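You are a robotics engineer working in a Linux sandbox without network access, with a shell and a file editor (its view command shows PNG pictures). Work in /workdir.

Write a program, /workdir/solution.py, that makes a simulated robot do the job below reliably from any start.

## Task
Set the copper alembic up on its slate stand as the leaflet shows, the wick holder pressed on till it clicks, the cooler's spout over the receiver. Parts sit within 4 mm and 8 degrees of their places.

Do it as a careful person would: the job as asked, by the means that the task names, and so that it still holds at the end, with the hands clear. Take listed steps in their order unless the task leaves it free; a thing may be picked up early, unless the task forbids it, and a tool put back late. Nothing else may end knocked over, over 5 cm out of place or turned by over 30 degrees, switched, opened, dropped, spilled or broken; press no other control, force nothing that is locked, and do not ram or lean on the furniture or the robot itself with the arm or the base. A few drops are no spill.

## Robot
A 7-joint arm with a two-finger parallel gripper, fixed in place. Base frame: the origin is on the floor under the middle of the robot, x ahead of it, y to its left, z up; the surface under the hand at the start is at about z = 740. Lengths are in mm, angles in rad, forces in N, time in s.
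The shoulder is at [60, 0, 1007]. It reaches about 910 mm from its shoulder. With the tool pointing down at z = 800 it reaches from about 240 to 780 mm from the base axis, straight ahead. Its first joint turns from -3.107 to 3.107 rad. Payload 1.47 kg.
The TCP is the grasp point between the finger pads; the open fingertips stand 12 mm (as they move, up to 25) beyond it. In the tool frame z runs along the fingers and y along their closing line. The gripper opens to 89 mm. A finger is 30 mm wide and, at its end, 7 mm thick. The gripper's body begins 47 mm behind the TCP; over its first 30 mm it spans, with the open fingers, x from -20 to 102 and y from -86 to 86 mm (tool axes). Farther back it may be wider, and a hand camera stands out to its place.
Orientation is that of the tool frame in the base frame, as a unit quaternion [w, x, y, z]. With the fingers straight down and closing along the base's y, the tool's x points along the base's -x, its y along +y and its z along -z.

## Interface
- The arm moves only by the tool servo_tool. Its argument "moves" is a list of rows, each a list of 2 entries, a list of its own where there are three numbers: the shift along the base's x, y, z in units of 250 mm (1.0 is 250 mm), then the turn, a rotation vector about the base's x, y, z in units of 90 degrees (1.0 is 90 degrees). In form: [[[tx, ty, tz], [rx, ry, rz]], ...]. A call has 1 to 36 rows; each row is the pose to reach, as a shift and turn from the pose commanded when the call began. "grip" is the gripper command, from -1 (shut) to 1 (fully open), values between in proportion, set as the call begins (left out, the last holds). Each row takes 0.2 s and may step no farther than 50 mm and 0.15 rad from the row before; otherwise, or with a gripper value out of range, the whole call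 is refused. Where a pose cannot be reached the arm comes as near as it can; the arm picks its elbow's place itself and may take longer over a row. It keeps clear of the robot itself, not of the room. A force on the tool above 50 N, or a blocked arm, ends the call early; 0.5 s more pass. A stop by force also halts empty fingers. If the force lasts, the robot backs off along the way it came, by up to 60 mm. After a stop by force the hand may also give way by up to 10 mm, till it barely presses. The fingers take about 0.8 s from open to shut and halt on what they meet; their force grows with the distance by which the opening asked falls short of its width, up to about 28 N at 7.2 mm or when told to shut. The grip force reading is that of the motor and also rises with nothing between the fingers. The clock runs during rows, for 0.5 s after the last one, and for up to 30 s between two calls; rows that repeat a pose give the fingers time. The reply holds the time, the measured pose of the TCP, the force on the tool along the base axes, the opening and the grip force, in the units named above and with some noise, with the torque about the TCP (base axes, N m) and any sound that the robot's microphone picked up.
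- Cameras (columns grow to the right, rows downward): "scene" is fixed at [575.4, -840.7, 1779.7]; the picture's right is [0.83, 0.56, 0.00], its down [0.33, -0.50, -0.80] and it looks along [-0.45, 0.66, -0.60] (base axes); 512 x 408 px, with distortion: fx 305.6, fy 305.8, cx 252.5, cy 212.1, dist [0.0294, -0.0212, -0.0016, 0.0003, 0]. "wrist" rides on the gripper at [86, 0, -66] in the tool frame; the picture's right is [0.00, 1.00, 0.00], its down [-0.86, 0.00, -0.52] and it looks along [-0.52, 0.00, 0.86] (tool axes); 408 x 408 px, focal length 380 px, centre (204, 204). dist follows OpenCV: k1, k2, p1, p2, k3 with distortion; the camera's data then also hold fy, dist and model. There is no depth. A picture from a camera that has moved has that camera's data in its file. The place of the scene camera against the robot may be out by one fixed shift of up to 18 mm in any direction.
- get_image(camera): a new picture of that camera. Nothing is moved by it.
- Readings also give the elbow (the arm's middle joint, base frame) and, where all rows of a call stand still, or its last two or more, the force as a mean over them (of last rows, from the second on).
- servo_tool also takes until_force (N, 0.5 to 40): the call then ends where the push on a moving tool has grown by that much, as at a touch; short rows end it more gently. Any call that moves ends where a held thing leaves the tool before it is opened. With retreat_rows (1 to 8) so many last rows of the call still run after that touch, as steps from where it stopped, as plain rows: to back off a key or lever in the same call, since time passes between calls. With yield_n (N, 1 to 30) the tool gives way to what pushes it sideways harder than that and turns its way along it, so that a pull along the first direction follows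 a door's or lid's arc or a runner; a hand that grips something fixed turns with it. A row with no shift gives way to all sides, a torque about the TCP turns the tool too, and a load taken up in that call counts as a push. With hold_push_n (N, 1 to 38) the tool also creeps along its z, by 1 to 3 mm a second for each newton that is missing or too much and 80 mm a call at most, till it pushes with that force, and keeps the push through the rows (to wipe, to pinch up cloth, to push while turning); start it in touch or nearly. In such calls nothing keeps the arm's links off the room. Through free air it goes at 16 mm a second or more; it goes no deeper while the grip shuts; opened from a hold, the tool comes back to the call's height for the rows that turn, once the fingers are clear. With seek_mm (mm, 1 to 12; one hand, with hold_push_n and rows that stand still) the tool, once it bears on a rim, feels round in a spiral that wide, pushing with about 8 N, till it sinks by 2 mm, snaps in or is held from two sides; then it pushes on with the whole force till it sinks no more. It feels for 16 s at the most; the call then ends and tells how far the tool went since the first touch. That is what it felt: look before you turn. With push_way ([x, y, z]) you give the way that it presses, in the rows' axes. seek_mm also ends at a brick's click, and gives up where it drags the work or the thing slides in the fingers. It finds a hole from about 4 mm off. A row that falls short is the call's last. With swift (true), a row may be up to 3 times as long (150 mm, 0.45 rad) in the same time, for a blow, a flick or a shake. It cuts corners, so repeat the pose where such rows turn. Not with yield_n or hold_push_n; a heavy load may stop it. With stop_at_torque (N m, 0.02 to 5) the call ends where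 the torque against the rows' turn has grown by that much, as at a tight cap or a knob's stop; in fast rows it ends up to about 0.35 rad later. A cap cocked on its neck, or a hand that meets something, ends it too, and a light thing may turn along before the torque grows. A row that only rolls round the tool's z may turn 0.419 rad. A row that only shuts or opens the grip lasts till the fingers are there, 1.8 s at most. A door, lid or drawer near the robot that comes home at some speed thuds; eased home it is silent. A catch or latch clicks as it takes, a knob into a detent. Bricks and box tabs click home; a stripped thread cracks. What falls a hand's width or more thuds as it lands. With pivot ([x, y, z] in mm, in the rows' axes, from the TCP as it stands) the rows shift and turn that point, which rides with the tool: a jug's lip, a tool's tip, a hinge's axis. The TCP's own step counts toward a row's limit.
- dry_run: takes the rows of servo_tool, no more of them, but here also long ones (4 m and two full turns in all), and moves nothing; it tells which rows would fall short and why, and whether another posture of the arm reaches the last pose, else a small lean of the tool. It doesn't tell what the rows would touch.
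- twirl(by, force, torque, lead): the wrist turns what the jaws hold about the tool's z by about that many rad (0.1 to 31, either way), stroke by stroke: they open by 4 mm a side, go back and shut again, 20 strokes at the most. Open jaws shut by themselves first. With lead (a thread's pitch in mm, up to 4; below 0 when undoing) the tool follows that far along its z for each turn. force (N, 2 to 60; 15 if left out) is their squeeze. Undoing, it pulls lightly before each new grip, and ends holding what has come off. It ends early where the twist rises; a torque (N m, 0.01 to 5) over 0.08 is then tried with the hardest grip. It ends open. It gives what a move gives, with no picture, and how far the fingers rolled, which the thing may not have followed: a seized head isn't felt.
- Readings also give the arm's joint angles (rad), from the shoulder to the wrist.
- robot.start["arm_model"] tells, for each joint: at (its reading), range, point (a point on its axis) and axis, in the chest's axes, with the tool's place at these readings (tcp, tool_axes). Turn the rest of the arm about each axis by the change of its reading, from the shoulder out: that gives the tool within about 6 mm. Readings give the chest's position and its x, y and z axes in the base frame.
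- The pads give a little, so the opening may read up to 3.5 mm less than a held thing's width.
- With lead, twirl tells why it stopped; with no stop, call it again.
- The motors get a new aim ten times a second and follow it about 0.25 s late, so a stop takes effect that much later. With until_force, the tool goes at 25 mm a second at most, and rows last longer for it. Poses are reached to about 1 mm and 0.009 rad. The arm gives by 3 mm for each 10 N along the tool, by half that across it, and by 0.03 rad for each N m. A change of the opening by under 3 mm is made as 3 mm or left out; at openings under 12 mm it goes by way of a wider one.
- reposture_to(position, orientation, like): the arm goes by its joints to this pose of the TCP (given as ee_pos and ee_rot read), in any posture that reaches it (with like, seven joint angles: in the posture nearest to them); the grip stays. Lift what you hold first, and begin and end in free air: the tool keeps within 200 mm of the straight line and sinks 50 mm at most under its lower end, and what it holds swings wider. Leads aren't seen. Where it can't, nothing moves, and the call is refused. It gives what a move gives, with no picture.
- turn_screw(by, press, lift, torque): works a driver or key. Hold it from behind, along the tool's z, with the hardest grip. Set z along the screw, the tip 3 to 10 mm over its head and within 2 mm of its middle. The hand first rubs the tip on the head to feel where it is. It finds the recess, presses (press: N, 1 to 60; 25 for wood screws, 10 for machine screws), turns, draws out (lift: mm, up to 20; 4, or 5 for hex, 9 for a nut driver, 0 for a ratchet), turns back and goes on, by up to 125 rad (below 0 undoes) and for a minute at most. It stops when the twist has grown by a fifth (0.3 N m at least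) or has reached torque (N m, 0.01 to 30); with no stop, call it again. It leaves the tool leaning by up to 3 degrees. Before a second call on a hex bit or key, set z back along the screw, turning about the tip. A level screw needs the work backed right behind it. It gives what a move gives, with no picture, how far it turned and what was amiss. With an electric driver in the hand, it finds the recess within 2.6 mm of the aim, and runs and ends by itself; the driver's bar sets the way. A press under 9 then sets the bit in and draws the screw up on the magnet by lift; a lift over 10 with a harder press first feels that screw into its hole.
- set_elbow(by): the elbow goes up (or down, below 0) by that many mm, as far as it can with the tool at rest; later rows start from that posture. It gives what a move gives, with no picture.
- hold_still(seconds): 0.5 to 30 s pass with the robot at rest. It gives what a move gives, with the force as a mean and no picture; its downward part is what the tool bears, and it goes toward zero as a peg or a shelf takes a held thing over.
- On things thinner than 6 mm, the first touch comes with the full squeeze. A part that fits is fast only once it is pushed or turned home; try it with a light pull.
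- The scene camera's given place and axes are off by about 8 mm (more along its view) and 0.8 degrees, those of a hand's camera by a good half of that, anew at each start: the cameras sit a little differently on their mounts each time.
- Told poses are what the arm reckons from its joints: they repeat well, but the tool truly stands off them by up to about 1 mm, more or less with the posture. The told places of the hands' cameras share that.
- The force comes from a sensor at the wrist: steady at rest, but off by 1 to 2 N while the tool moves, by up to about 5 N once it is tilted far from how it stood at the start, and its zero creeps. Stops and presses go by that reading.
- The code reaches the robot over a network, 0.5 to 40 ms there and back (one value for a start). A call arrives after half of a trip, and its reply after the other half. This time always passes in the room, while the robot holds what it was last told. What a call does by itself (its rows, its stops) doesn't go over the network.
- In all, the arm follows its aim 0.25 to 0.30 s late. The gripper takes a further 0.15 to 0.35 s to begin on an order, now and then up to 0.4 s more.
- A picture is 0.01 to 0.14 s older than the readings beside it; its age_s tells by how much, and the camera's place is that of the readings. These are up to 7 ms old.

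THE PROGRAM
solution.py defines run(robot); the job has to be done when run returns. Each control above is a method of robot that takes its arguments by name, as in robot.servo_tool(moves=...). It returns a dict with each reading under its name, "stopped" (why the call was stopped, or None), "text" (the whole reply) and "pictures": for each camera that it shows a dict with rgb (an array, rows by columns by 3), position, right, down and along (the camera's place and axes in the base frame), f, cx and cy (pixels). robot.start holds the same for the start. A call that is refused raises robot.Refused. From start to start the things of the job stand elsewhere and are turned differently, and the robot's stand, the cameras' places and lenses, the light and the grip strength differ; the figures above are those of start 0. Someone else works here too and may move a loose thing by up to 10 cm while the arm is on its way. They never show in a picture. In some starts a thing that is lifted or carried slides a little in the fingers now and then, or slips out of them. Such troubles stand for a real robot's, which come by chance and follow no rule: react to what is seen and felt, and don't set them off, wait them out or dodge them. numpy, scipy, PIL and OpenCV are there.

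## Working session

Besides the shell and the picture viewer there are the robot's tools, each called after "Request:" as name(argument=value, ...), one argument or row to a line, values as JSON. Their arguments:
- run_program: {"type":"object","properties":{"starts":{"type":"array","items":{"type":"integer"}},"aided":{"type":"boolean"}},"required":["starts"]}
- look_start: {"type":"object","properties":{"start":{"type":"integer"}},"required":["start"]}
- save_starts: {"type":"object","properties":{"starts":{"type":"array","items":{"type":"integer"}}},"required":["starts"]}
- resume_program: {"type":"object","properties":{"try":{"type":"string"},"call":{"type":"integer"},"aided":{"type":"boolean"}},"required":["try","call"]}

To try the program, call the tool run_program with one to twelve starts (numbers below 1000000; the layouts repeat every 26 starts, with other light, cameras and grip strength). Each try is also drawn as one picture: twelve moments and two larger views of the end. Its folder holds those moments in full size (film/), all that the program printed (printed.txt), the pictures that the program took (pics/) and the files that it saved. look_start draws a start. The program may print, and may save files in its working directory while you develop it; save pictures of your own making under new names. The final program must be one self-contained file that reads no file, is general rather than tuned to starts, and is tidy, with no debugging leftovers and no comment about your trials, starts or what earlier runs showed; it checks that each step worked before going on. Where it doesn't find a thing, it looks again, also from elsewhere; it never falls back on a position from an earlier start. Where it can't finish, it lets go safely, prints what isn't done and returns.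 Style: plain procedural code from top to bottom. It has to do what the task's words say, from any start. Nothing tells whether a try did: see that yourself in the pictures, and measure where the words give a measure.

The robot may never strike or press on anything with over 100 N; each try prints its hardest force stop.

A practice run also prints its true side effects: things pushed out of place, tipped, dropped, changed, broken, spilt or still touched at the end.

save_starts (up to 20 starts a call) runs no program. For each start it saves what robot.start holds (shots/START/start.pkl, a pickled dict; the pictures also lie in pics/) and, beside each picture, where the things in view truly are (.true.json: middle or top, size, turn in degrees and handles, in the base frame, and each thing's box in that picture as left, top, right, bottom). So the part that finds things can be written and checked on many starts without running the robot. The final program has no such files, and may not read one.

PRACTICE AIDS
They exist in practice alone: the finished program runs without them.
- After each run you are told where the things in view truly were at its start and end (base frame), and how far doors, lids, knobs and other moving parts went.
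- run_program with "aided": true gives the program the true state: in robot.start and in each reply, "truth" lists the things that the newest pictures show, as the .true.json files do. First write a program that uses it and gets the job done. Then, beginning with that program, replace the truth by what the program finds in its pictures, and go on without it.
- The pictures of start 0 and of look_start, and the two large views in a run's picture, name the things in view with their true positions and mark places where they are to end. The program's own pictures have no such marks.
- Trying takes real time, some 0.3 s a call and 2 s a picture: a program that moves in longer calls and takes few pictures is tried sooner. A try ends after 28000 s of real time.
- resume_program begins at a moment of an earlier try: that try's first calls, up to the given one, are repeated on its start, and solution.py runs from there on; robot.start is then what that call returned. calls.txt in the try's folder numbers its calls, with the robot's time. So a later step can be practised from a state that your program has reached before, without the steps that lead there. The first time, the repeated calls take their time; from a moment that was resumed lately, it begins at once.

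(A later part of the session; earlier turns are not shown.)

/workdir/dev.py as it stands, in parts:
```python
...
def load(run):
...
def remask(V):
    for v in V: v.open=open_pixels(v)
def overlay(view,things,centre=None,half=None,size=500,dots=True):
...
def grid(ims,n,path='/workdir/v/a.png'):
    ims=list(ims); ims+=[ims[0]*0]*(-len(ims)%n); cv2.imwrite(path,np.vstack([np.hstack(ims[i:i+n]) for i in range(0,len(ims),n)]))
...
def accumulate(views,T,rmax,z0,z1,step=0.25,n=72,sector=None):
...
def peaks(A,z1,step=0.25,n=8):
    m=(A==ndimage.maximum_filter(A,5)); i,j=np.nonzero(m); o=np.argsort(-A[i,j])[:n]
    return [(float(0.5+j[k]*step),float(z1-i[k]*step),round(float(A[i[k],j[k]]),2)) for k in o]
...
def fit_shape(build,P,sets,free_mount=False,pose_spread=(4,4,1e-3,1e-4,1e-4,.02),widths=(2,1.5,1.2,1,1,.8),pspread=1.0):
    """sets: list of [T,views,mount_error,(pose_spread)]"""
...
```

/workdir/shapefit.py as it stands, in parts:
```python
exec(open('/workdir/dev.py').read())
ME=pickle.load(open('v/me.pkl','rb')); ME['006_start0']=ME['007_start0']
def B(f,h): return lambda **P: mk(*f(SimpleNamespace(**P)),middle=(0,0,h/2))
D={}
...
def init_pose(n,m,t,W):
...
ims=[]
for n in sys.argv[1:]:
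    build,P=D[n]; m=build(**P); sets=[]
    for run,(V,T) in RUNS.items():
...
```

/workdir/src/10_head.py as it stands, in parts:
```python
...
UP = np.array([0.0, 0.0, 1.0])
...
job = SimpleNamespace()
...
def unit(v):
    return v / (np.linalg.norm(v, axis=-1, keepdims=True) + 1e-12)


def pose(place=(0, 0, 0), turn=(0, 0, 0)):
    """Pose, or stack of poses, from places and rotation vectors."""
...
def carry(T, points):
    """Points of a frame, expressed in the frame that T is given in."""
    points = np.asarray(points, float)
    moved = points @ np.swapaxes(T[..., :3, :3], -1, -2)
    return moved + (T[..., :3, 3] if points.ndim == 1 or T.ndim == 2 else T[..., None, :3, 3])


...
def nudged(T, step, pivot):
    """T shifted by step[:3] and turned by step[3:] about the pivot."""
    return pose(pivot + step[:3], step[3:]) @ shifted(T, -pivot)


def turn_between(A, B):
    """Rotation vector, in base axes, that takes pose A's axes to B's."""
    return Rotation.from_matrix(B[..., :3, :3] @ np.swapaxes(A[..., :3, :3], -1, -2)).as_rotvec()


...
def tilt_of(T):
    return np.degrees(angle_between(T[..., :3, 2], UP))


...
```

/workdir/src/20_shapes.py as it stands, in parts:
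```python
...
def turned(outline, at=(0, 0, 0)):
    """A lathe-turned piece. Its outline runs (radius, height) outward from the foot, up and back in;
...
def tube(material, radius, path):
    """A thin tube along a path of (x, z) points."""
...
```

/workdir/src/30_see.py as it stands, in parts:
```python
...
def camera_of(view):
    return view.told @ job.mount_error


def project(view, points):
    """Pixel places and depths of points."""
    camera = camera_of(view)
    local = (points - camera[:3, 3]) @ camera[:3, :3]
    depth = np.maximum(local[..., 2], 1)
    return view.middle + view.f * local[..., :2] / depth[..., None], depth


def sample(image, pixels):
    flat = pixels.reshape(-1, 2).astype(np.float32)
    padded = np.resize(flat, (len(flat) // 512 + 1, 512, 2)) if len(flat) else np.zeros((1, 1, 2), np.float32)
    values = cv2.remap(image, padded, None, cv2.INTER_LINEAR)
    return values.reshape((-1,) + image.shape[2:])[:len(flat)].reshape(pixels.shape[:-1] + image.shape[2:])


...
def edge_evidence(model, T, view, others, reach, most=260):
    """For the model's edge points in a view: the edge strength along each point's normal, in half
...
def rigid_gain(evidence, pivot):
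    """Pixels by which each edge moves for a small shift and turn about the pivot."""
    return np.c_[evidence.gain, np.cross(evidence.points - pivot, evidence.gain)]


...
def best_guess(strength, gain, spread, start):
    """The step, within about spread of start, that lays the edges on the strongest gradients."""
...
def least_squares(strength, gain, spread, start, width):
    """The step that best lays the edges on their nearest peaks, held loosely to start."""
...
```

View /workdir/v/b.png

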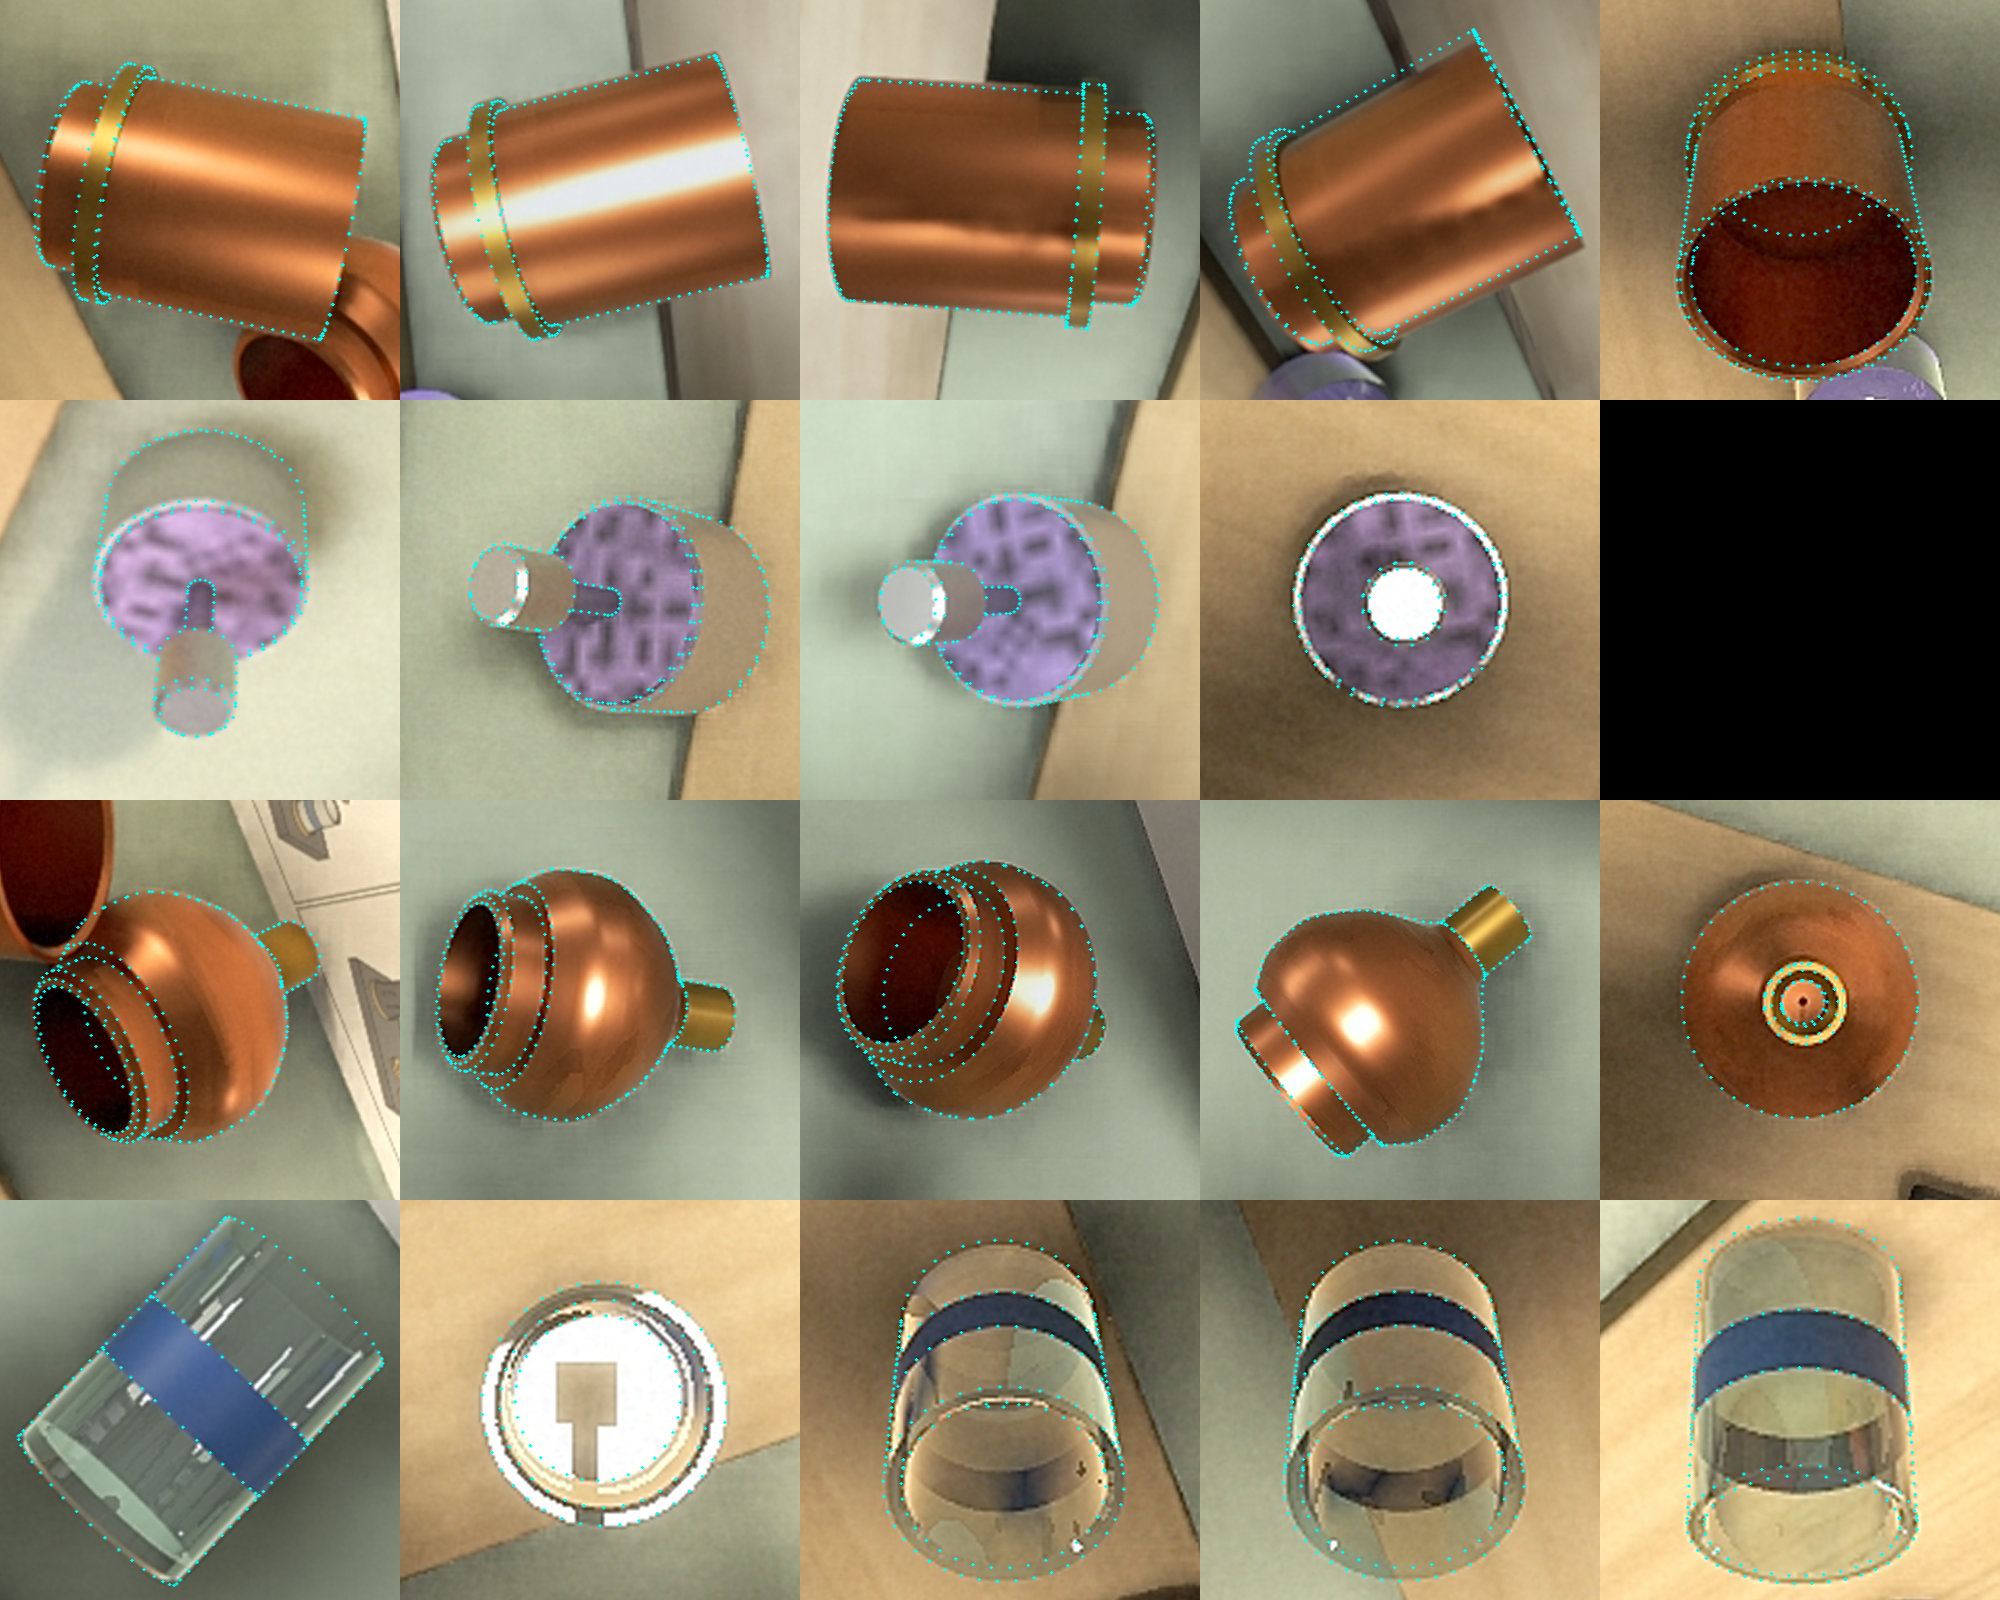

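View /workdir/v/a.png

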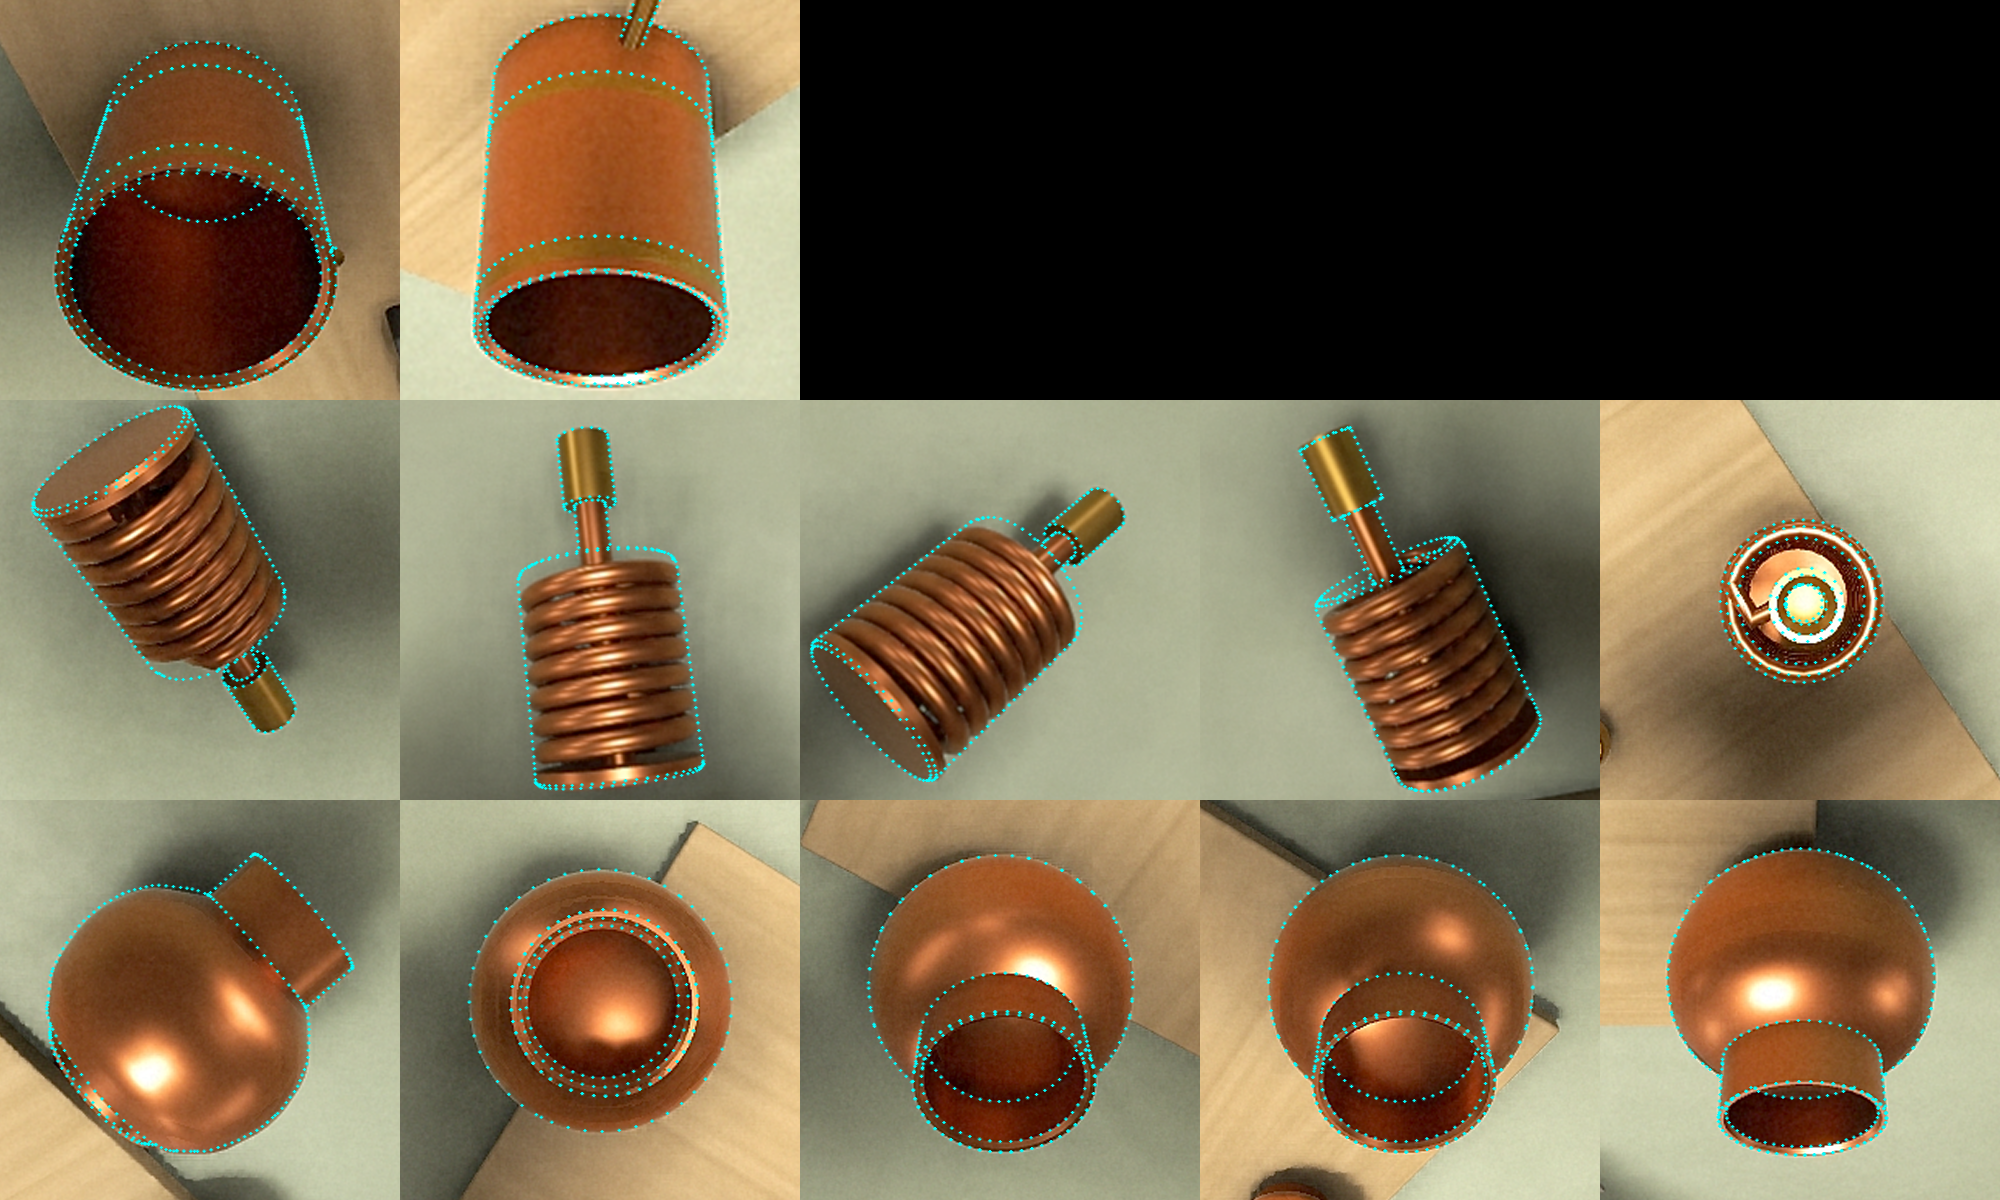

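```bash
cd /workdir && cat > /tmp/a.py <<'E'
import sys; sys.argv=sys.argv[:1]
src=open('/workdir/shapefit.py').read().split('ims=[]\nfor n in sys.argv')[0]; exec(src)
D['column'][1].update(sr=19.5,z1=9.7,z2=13.7,r=22.9,ri=20.4,fz=4)
def joint(sets,widths):
    for w in widths:
        St=[];G=[]
        for j,(m,T,views,sp) in enumerate(sets):
            for v in views:
                e=edge_evidence(m,T,v,(),5,500); c=camera_of(v)
                g=np.zeros((len(e.points),6+6*len(sets))); g[:,6+6*j:12+6*j]=rigid_gain(e,carry(T,m.middle)); g[:,:6]=-rigid_gain(e,c[:3,3])@np.kron(np.eye(2),c[:3,:3])
                St.append(e.strength);G.append(g)
        St=np.concatenate(St);G=np.concatenate(G); sp=np.r_[4,4,10,[.008]*3,np.concatenate([s[3] for s in sets])]
        st=least_squares(St,G,sp,0*sp,w); job.mount_error=job.mount_error@pose(st[:3],st[3:6])
        for j,s in enumerate(sets): s[1]=nudged(s[1],st[6+6*j:12+6*j],carry(s[1],s[0].middle))
def shift_of(m,T,v):
    e=edge_evidence(m,T,v,(),8,500); g=e.normals.astype(float)
    if len(g)<30: return np.zeros(2)
    return best_guess(e.strength,g,np.array([3.,3]),np.zeros(2))*project(v,carry(T,m.middle))[1]/v.f
for run in ['010_start18','010_start24','010_start7']:
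    V,T=load(run); job.mount_error=ME[run]; remask(V)
    W=[v for v in V if v.name=='stand' or (v.name=='survey' and 'stand' in v.truth)]
    S=fit(STAND,pose(np.array(T['stand']['centre'])*[1,1,0]+[0,0,752],[0,0,-np.pi/4]),W,[3,3,2,0,0,.01])[0]
    sets=[[STAND,S,W,[3,3,2,1e-5,1e-5,.01]]]; names=['stand']
    for n in D:
        W=[v for v in V if v.name==n]
        if W and n!='cooler':
            m=D[n][0](**D[n][1]); X=init_pose(n,m,W[-1].truth[n],W)[0]; sets.append([m,X,W,[2,2,2,.03,.03,.03]]); names.append(n)
    print(run,job.mount_error[:3,3],turn_between(np.eye(4),job.mount_error)*1000)
    joint(sets,(4,4,3,3,2,2,1.5,1,1,1))
    print(run,job.mount_error[:3,3],turn_between(np.eye(4),job.mount_error)*1000)
    for n,(m,X,W,_) in zip(names,sets):
        print('  ',n,carry(X,m.middle)-T[n]['centre']+(n=='stand')*19*UP,' '.join(str(shift_of(m,X,v).round(1)) for v in W), [round(v.told[2,3]) for v in W] if n!='stand' else '')
E
time python3 /tmp/a.py
```

```text
010_start18 [ 2.82 -0.95 18.64] [-5.15  3.48  0.25]
010_start18 [ 2.39  0.68 16.09] [-4.35  4.83  0.57]
   stand [-0.81 -0.44  0.19] [ 0.2 -0. ] [0. 0.] [1.1 0.7] [-0.6  0.6] [-0.3  0.3] [-0.9 -1.4] [ 0.3 -0.1] [-0.3  0.3] [0. 0.] [-0.2  0.2] [-0.1  0.3] [-0.1  0.2] 
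   burner [-0.64 -0.11  0.06] [-0.7 -1.3] [-0.2 -0.1] [-0.2  0.2] [927, 905, 905]
   column [-1.   -0.8   0.11] [ 0.2 -0.2] [0.1 0.1] [0.  0.3] [939, 915, 915]
010_start24 [-1.05  4.5  -4.67] [-0.97  0.18  2.75]
010_start24 [-1.06  3.94 -3.75] [-1.08  0.18  2.72]
   stand [ 0.66 -0.52 -0.1 ] [0. 0.] [ 0.2 -0.2] [0.3 0. ] [-0.5  0.6] [-0.   0.1] [-0.  0.] [0.  0.2] [-0.3  0. ] [ 0.5 -0.2] [-0.2  0.4] [-0.   0.2] [0.2 0.1] 
   burner [ 0.81 -0.73  0.3 ] [-0.2  0. ] [ 0.3 -0.1] [-0.1  0.1] [928, 905, 906]
   stove [ 1.21 -0.58  0.74] [0.4 0.6] [-0.1  0.1] [0.1 0.1] [960, 934, 935]
   boiler [ 0.63 -1.38 -0.19] [-0.6 -0.3] [0.3 0.6] [-0.1 -0.2] [969, 942, 942]
   insert [ 1.11 -0.5   0.05] [-0.1 -0.1] [ 0.  -0.1] [ 0.2 -0.1] [945, 920, 921]
   coil [ 1.57 -0.81  0.33] [0.7 0.9] [-0.6 -0.8] [ 0.  -0.4] [964, 935, 935]
010_start7 [ 1.19  1.29 -0.57] [ 4.2  -3.11 -0.19]
010_start7 [ 1.32  0.88 -0.08] [ 3.7  -3.47  0.1 ]
   stand [-1.03 -0.91  0.32] [0. 0.] [0.3 0.3] [0.3 0.7] [-0.5  0.5] [0.1 0.4] [-0.1 -0.7] [-0.1  0.2] [-0.4 -0.1] [-0.  -0.1] [0.2 0.4] [-0.1  0.4] [0.3 0.2] 
   burner [-1.54 -0.76  0.38] [-0.1 -0.1] [ 0.  -0.2] [-0.   0.1] [925, 904, 904]
   column [-1.16 -1.11 -0.56] [ 0.1 -0. ] [ 0.1 -0.1] [-0.2  0. ] [946, 923, 941]
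   dome [-1.48 -0.73 -1.5 ] [-0.6 -0.1] [-0.3 -0.1] [ 0.1 -0.1] [942, 936, 937]
   coil [-1.25 -0.03 -0.31] [0.5 0.4] [-0.5  0.3] [-0.1  0. ] [962, 935, 935]
real	0m12.442s
user	0m20.446s
sys	0m0.743s
```

```bash
cd /workdir && cat > /tmp/a.py <<'E'
import sys; sys.argv=sys.argv[:1]
src=open('/workdir/shapefit.py').read().split('RUNS={}')[0]; exec(src)
V,T=load('006_start0'); V2,_=load('007_start0'); job.mount_error=ME['007_start0']; remask(V+V2)
X=pose([473.8,408.8,755],[0,0,-np.pi/4])
W=[v for v in V if v.name in('pipe','stand')]+V2
# rectify onto the pipe's plane
ims=[]
x,z=np.meshgrid(np.arange(-85,85,.25),np.arange(135,-10,-.25))
P=carry(X,np.stack([x,0*x,z],-1).reshape(-1,3))
sc=[]
for v in V+V2:
    d=unit(camera_of(v)[:3,3]-carry(X,[0,0,60])); p,dep=project(v,P[::997]); sc.append(abs(d@X[:3,1])*(sample(v.open,p)>0).mean()**.5/np.mean(dep)**.5)
for i in np.argsort(sc)[::-1][:6]:
    v=(V+V2)[i]; p=project(v,P)[0].reshape(x.shape+(2,)).astype('f4')
    im=(cv2.remap(v.rgb[:,:,::-1].copy(),p,None,cv2.INTER_CUBIC).clip(0,1)**.75*255).astype('u1'); o=im.copy()
    for a in range(-80,85,10): cv2.line(o,((a+85)*4,0),((a+85)*4,999),(255,255,0)); cv2.putText(im,str(a),((a+85)*4-10,10),0,.35,(255,0,0))
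    for a in range(0,135,10): cv2.line(o,(0,(135-a)*4),(999,(135-a)*4),(255,255,0)); cv2.putText(im,str(a),(0,(135-a)*4),0,.35,(255,0,0))
    ims.append(cv2.addWeighted(im,.8,o,.2,0))
grid(ims,3)
E
time python3 /tmp/a.py
```

```text
real	0m1.154s
user	0m1.295s
sys	0m0.307s
```

View /workdir/v/a.png

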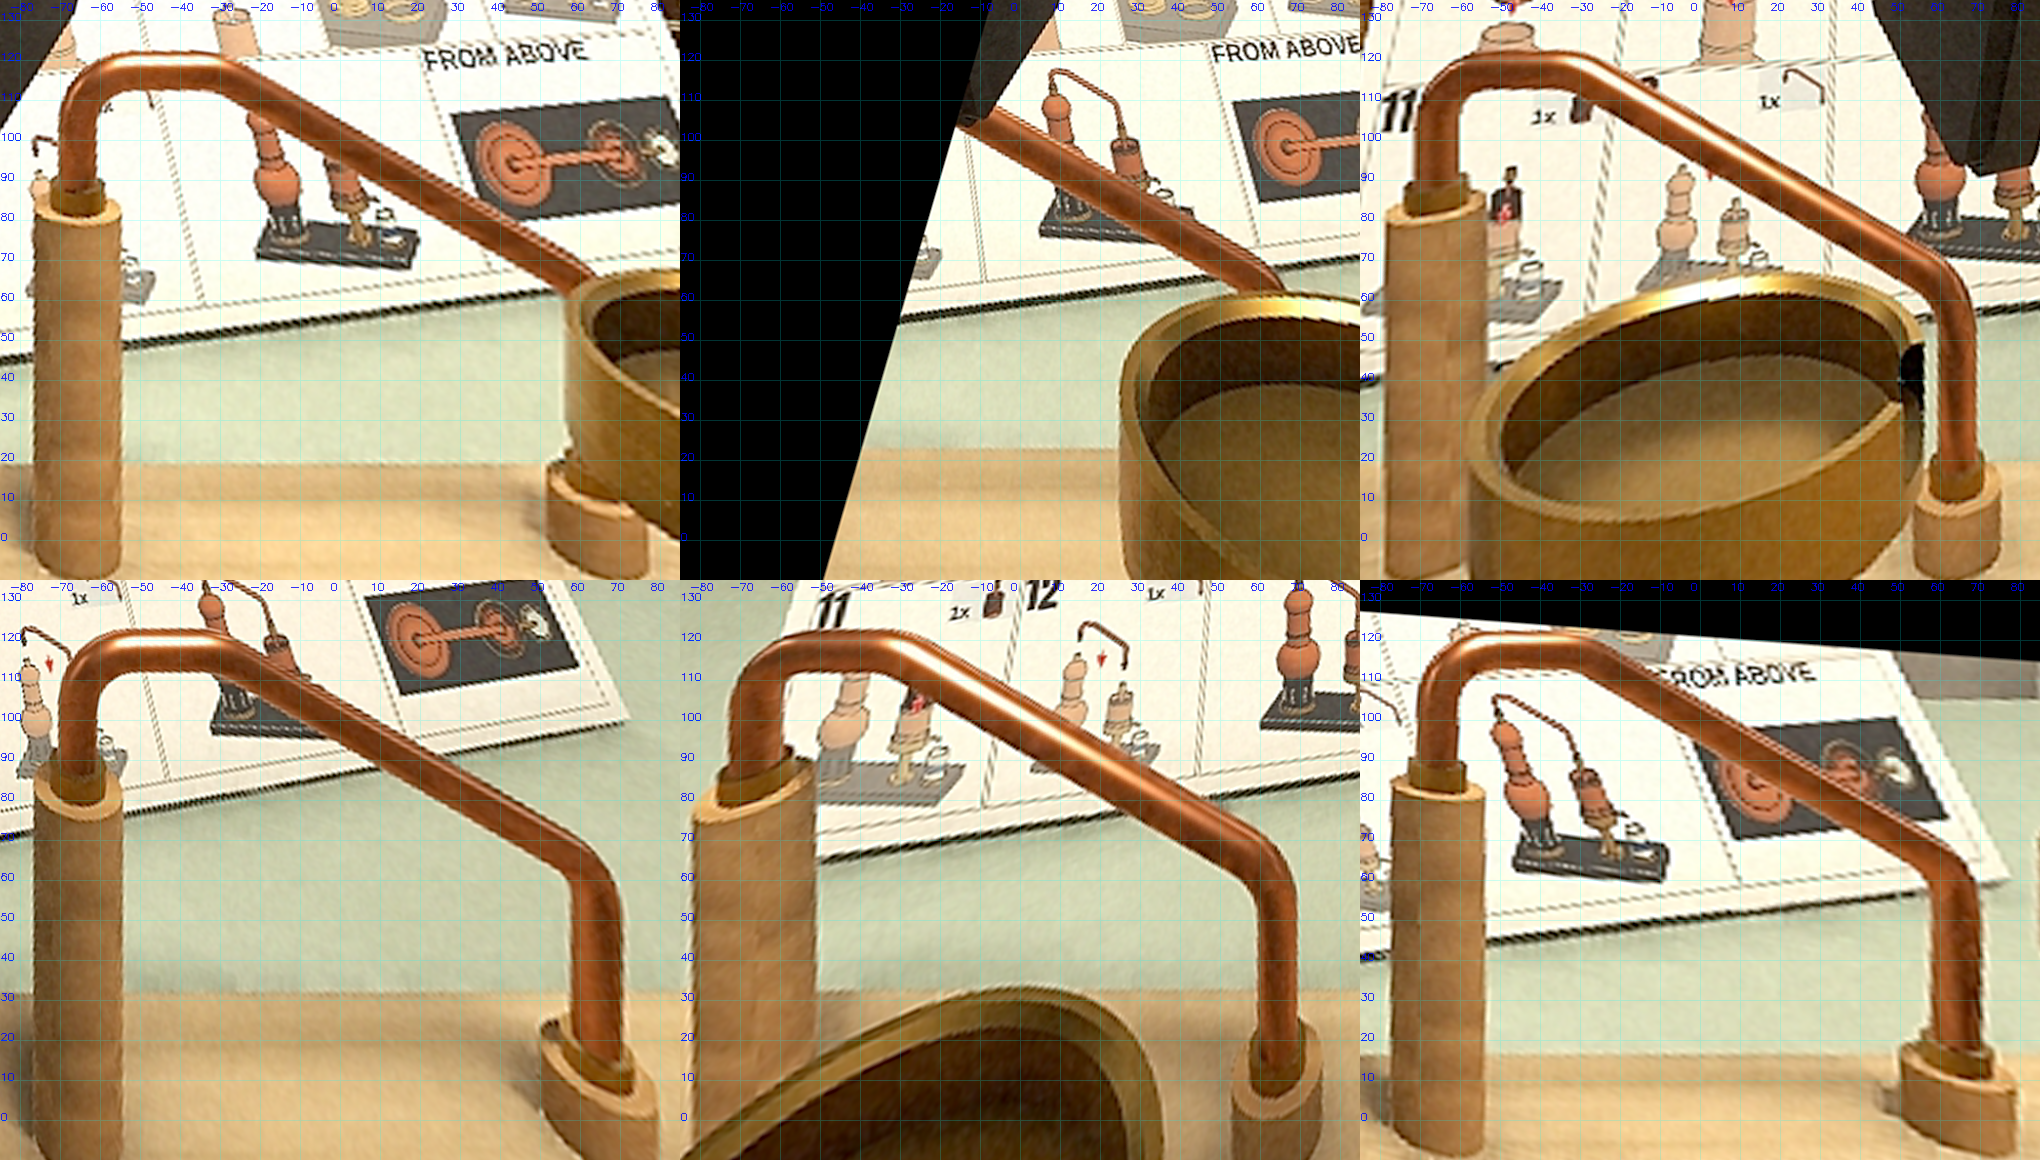

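```bash
cd /workdir && cat > /tmp/a.py <<'E'
import sys; sys.argv=sys.argv[:1]
src=open('/workdir/shapefit.py').read().split('RUNS={}')[0]; exec(src)
V,T=load('006_start0'); V2,_=load('007_start0'); job.mount_error=ME['007_start0']; remask(V+V2)
X=pose([473.8,408.8,755],[0,0,-np.pi/4])
W=[v for v in V if v.name in('pipe','stand')]+V2
def f(p):
    return [tube('c',p.r,[(-p.x,86),(-p.x,p.z1),(p.x2,p.z2),(p.x3,p.z3),(p.x4,p.z3),(p.x5,p.z5),(p.x6,p.z6),(p.x,p.z7),(p.x,17)])]+[turned(['w',(0,-3),(p.pr,-3),(p.pr,z),(p.cr,z),'b',(p.cr,z+p.ch),(p.r,z+p.ch),(0,z+p.ch)],(x,0,0)) for x,z in((-p.x,p.a),(p.x,p.b))]
P=dict(r=4.8,x=65,z1=105,x2=-62,z2=113.5,x3=-53,z3=118,x4=-31,x5=58,z5=66.5,x6=63,z6=61,z7=55,pr=10.5,cr=7,ch=5,a=81,b=12)
S=[X,W,job.mount_error,(2,2,.01,.01,.01,.02)]
build=B(f,124)
P=fit_shape(build,P,[S],widths=(3,2,2,1.5,1,1)); m=build(**P); print(S[0][:3,3],tilt_of(S[0]))
ims=[overlay(v,[(m,S[0])],carry(S[0],[0,0,60]),90,500) for v in W[3:5]]+[overlay(W[3],[(m,S[0])],carry(S[0],[65,0,10]),25,500)]
build,P=D['column']; P.update(sr=19.5,z1=9.7,z2=13.7,r=22.9,ri=20.4,fz=23); W=[v for v in V if v.name=='column']
S=[pose([334,221,752]),W,job.mount_error,(2,2,.01,.001,.001,.02)]
P=fit_shape(build,P,[S],widths=(4,3,2,2,1.5,1,1),pspread=2); m=build(**P)
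ims.append(overlay(W[1],[(m,S[0])],carry(S[0],[0,0,30]),45,500))
W=[v for v in V if v.name=='cooler']
A=accumulate(W,pose([620.7,252.7,752]),33,-3,80); print(peaks(A,80,n=14))
grid(ims,4)
E
time python3 /tmp/a.py
```

```text
support 0.445 {'r': 4.8, 'x': 65.02, 'z1': 105.27, 'x2': -62.06, 'z2': 113.62, 'x3': -53.12, 'z3': 117.62, 'x4': -30.27, 'x5': 58.03, 'z5': 66.63, 'x6': 62.87, 'z6': 60.95, 'z7': 54.88, 'pr': 10.93, 'cr': 6.88, 'ch': 5.73, 'a': 83.37, 'b': 13.37}
[473.39 409.53 755.01] 0.09309505425850663
support 0.431 {'sr': 19.45, 'sc': 1.56, 'z1': 10.25, 'fr': 24.89, 'z2': 14.17, 'r': 22.87, 'h': 58.23, 'ri': 20.31, 'c': 1.16, 'fz': 22.93}
[(26.25, 72.75, 0.83), (28.75, 75.0, 0.79), (27.75, 75.25, 0.77), (28.25, 70.75, 0.73), (29.25, 71.25, 0.7), (29.75, 67.5, 0.57), (27.0, -1.5, 0.47), (28.75, 1.25, 0.42), (22.5, 77.5, 0.39), (26.75, 3.75, 0.36), (29.25, 25.5, 0.36), (23.5, 67.75, 0.35), (24.75, 15.25, 0.35), (22.0, 75.0, 0.34)]
real	0m7.427s
user	0m7.942s
sys	0m0.277s
```

View /workdir/v/a.png

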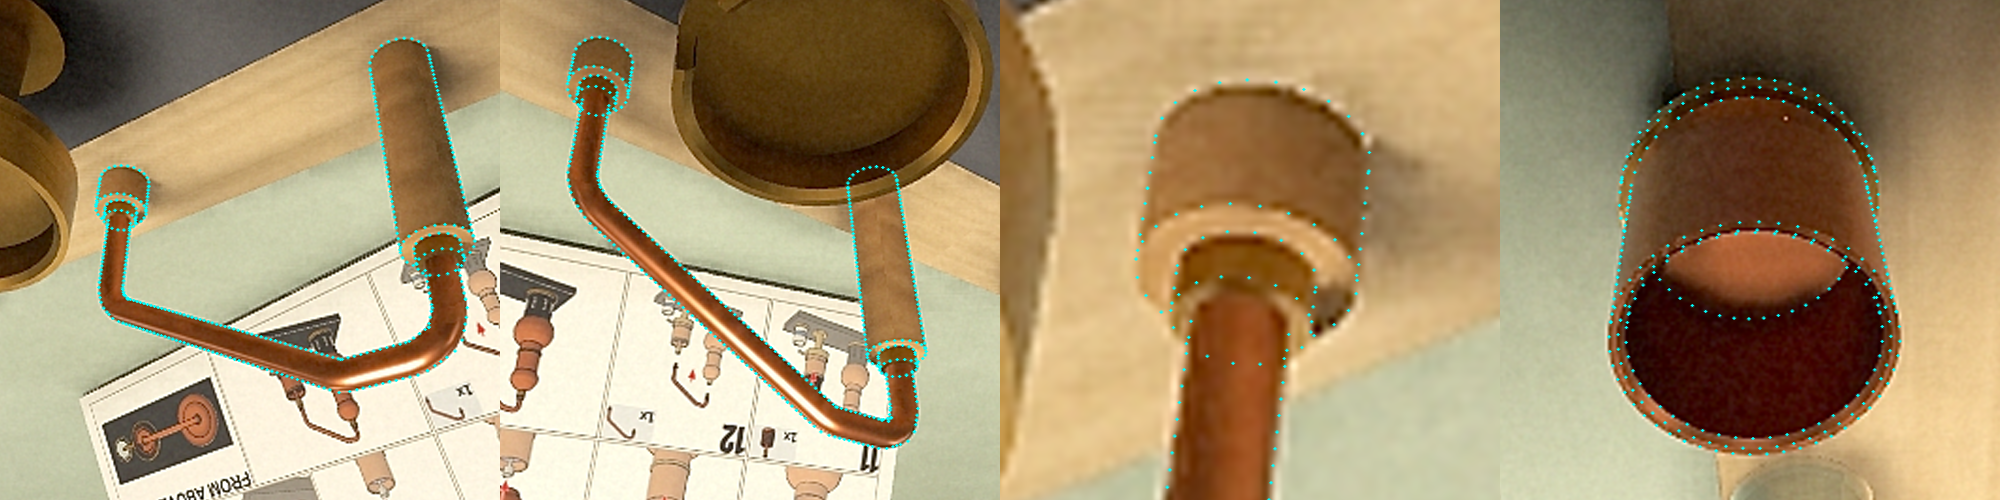

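```bash
cd /workdir && cat > /tmp/a.py <<'E'
exec(open('/workdir/dev.py').read())
V,T=load('010_start7'); print(T['leaflet'],T['board'],T['stand'])
ims=[overlay(v,[],size=400) for v in V[:15]]
grid(ims,5)
for s in (21,24,18,2,13):
    V,T=load(f'010_start{s}'); S=pose(T['stand']['centre'],[0,0,-np.pi/4]); print(T['leaflet'],carry(np.linalg.inv(S),T['leaflet']['centre']),carry(np.linalg.inv(S),T['board']['centre']),carry(np.linalg.inv(S),T['pipe']['centre']))
E
time python3 /tmp/a.py
```

```text
{'name': 'alembic leaflet', 'centre': [708.0, 482.0, 873.0], 'size': [420.0, 193.0, 265.0], 'yaw': -49.0, 'tilt': 0, 'foot_top_z': [740.0, 1005.0]} {'name': 'alembic parts board', 'centre': [502.0, 234.0, 789.0], 'size': [680.0, 280.0, 98.0], 'yaw': -45.0, 'tilt': 0, 'foot_top_z': [740.0, 838.0]} {'name': 'slate alembic stand', 'centre': [509.0, 241.0, 801.0], 'size': [280.0, 110.0, 99.0], 'yaw': -45.0, 'tilt': 0, 'foot_top_z': [752.0, 851.0]}
{'name': 'alembic leaflet', 'centre': [743.0, 537.0, 873.0], 'size': [420.0, 193.0, 265.0], 'yaw': -54.0, 'tilt': 0, 'foot_top_z': [740.0, 1005.0]} [-43.84 325.27  72.  ] [  0.   -9.9 -12. ] [ 4.95 95.46 16.  ]
{'name': 'alembic leaflet', 'centre': [653.0, 589.0, 873.0], 'size': [420.0, 193.0, 265.0], 'yaw': -45.0, 'tilt': 0, 'foot_top_z': [740.0, 1005.0]} [-44.55 297.69  72.  ] [ -0.   -9.9 -12. ] [ 4.95 94.05 16.  ]
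{'name': 'alembic leaflet', 'centre': [550.0, 659.0, 873.0], 'size': [420.0, 193.0, 265.0], 'yaw': -47.0, 'tilt': 0, 'foot_top_z': [740.0, 1005.0]} [-116.67  275.06   72.  ] [ -0.   -9.9 -12. ] [ 5.66 94.75 16.  ]
{'name': 'alembic leaflet', 'centre': [747.0, 554.0, 873.0], 'size': [420.0, 193.0, 265.0], 'yaw': -51.0, 'tilt': 0, 'foot_top_z': [740.0, 1005.0]} [ 96.87 340.12  72.  ] [ -0.   -9.9 -12. ] [ 4.95 95.46 16.  ]
{'name': 'alembic leaflet', 'centre': [612.0, 579.0, 873.0], 'size': [420.0, 193.0, 265.0], 'yaw': -42.0, 'tilt': 0, 'foot_top_z': [740.0, 1005.0]} [-66.47 312.54  72.  ] [ -0.   -9.9 -12. ] [ 4.95 95.46 16.  ]
real	0m1.777s
user	0m1.402s
sys	0m0.413s
```

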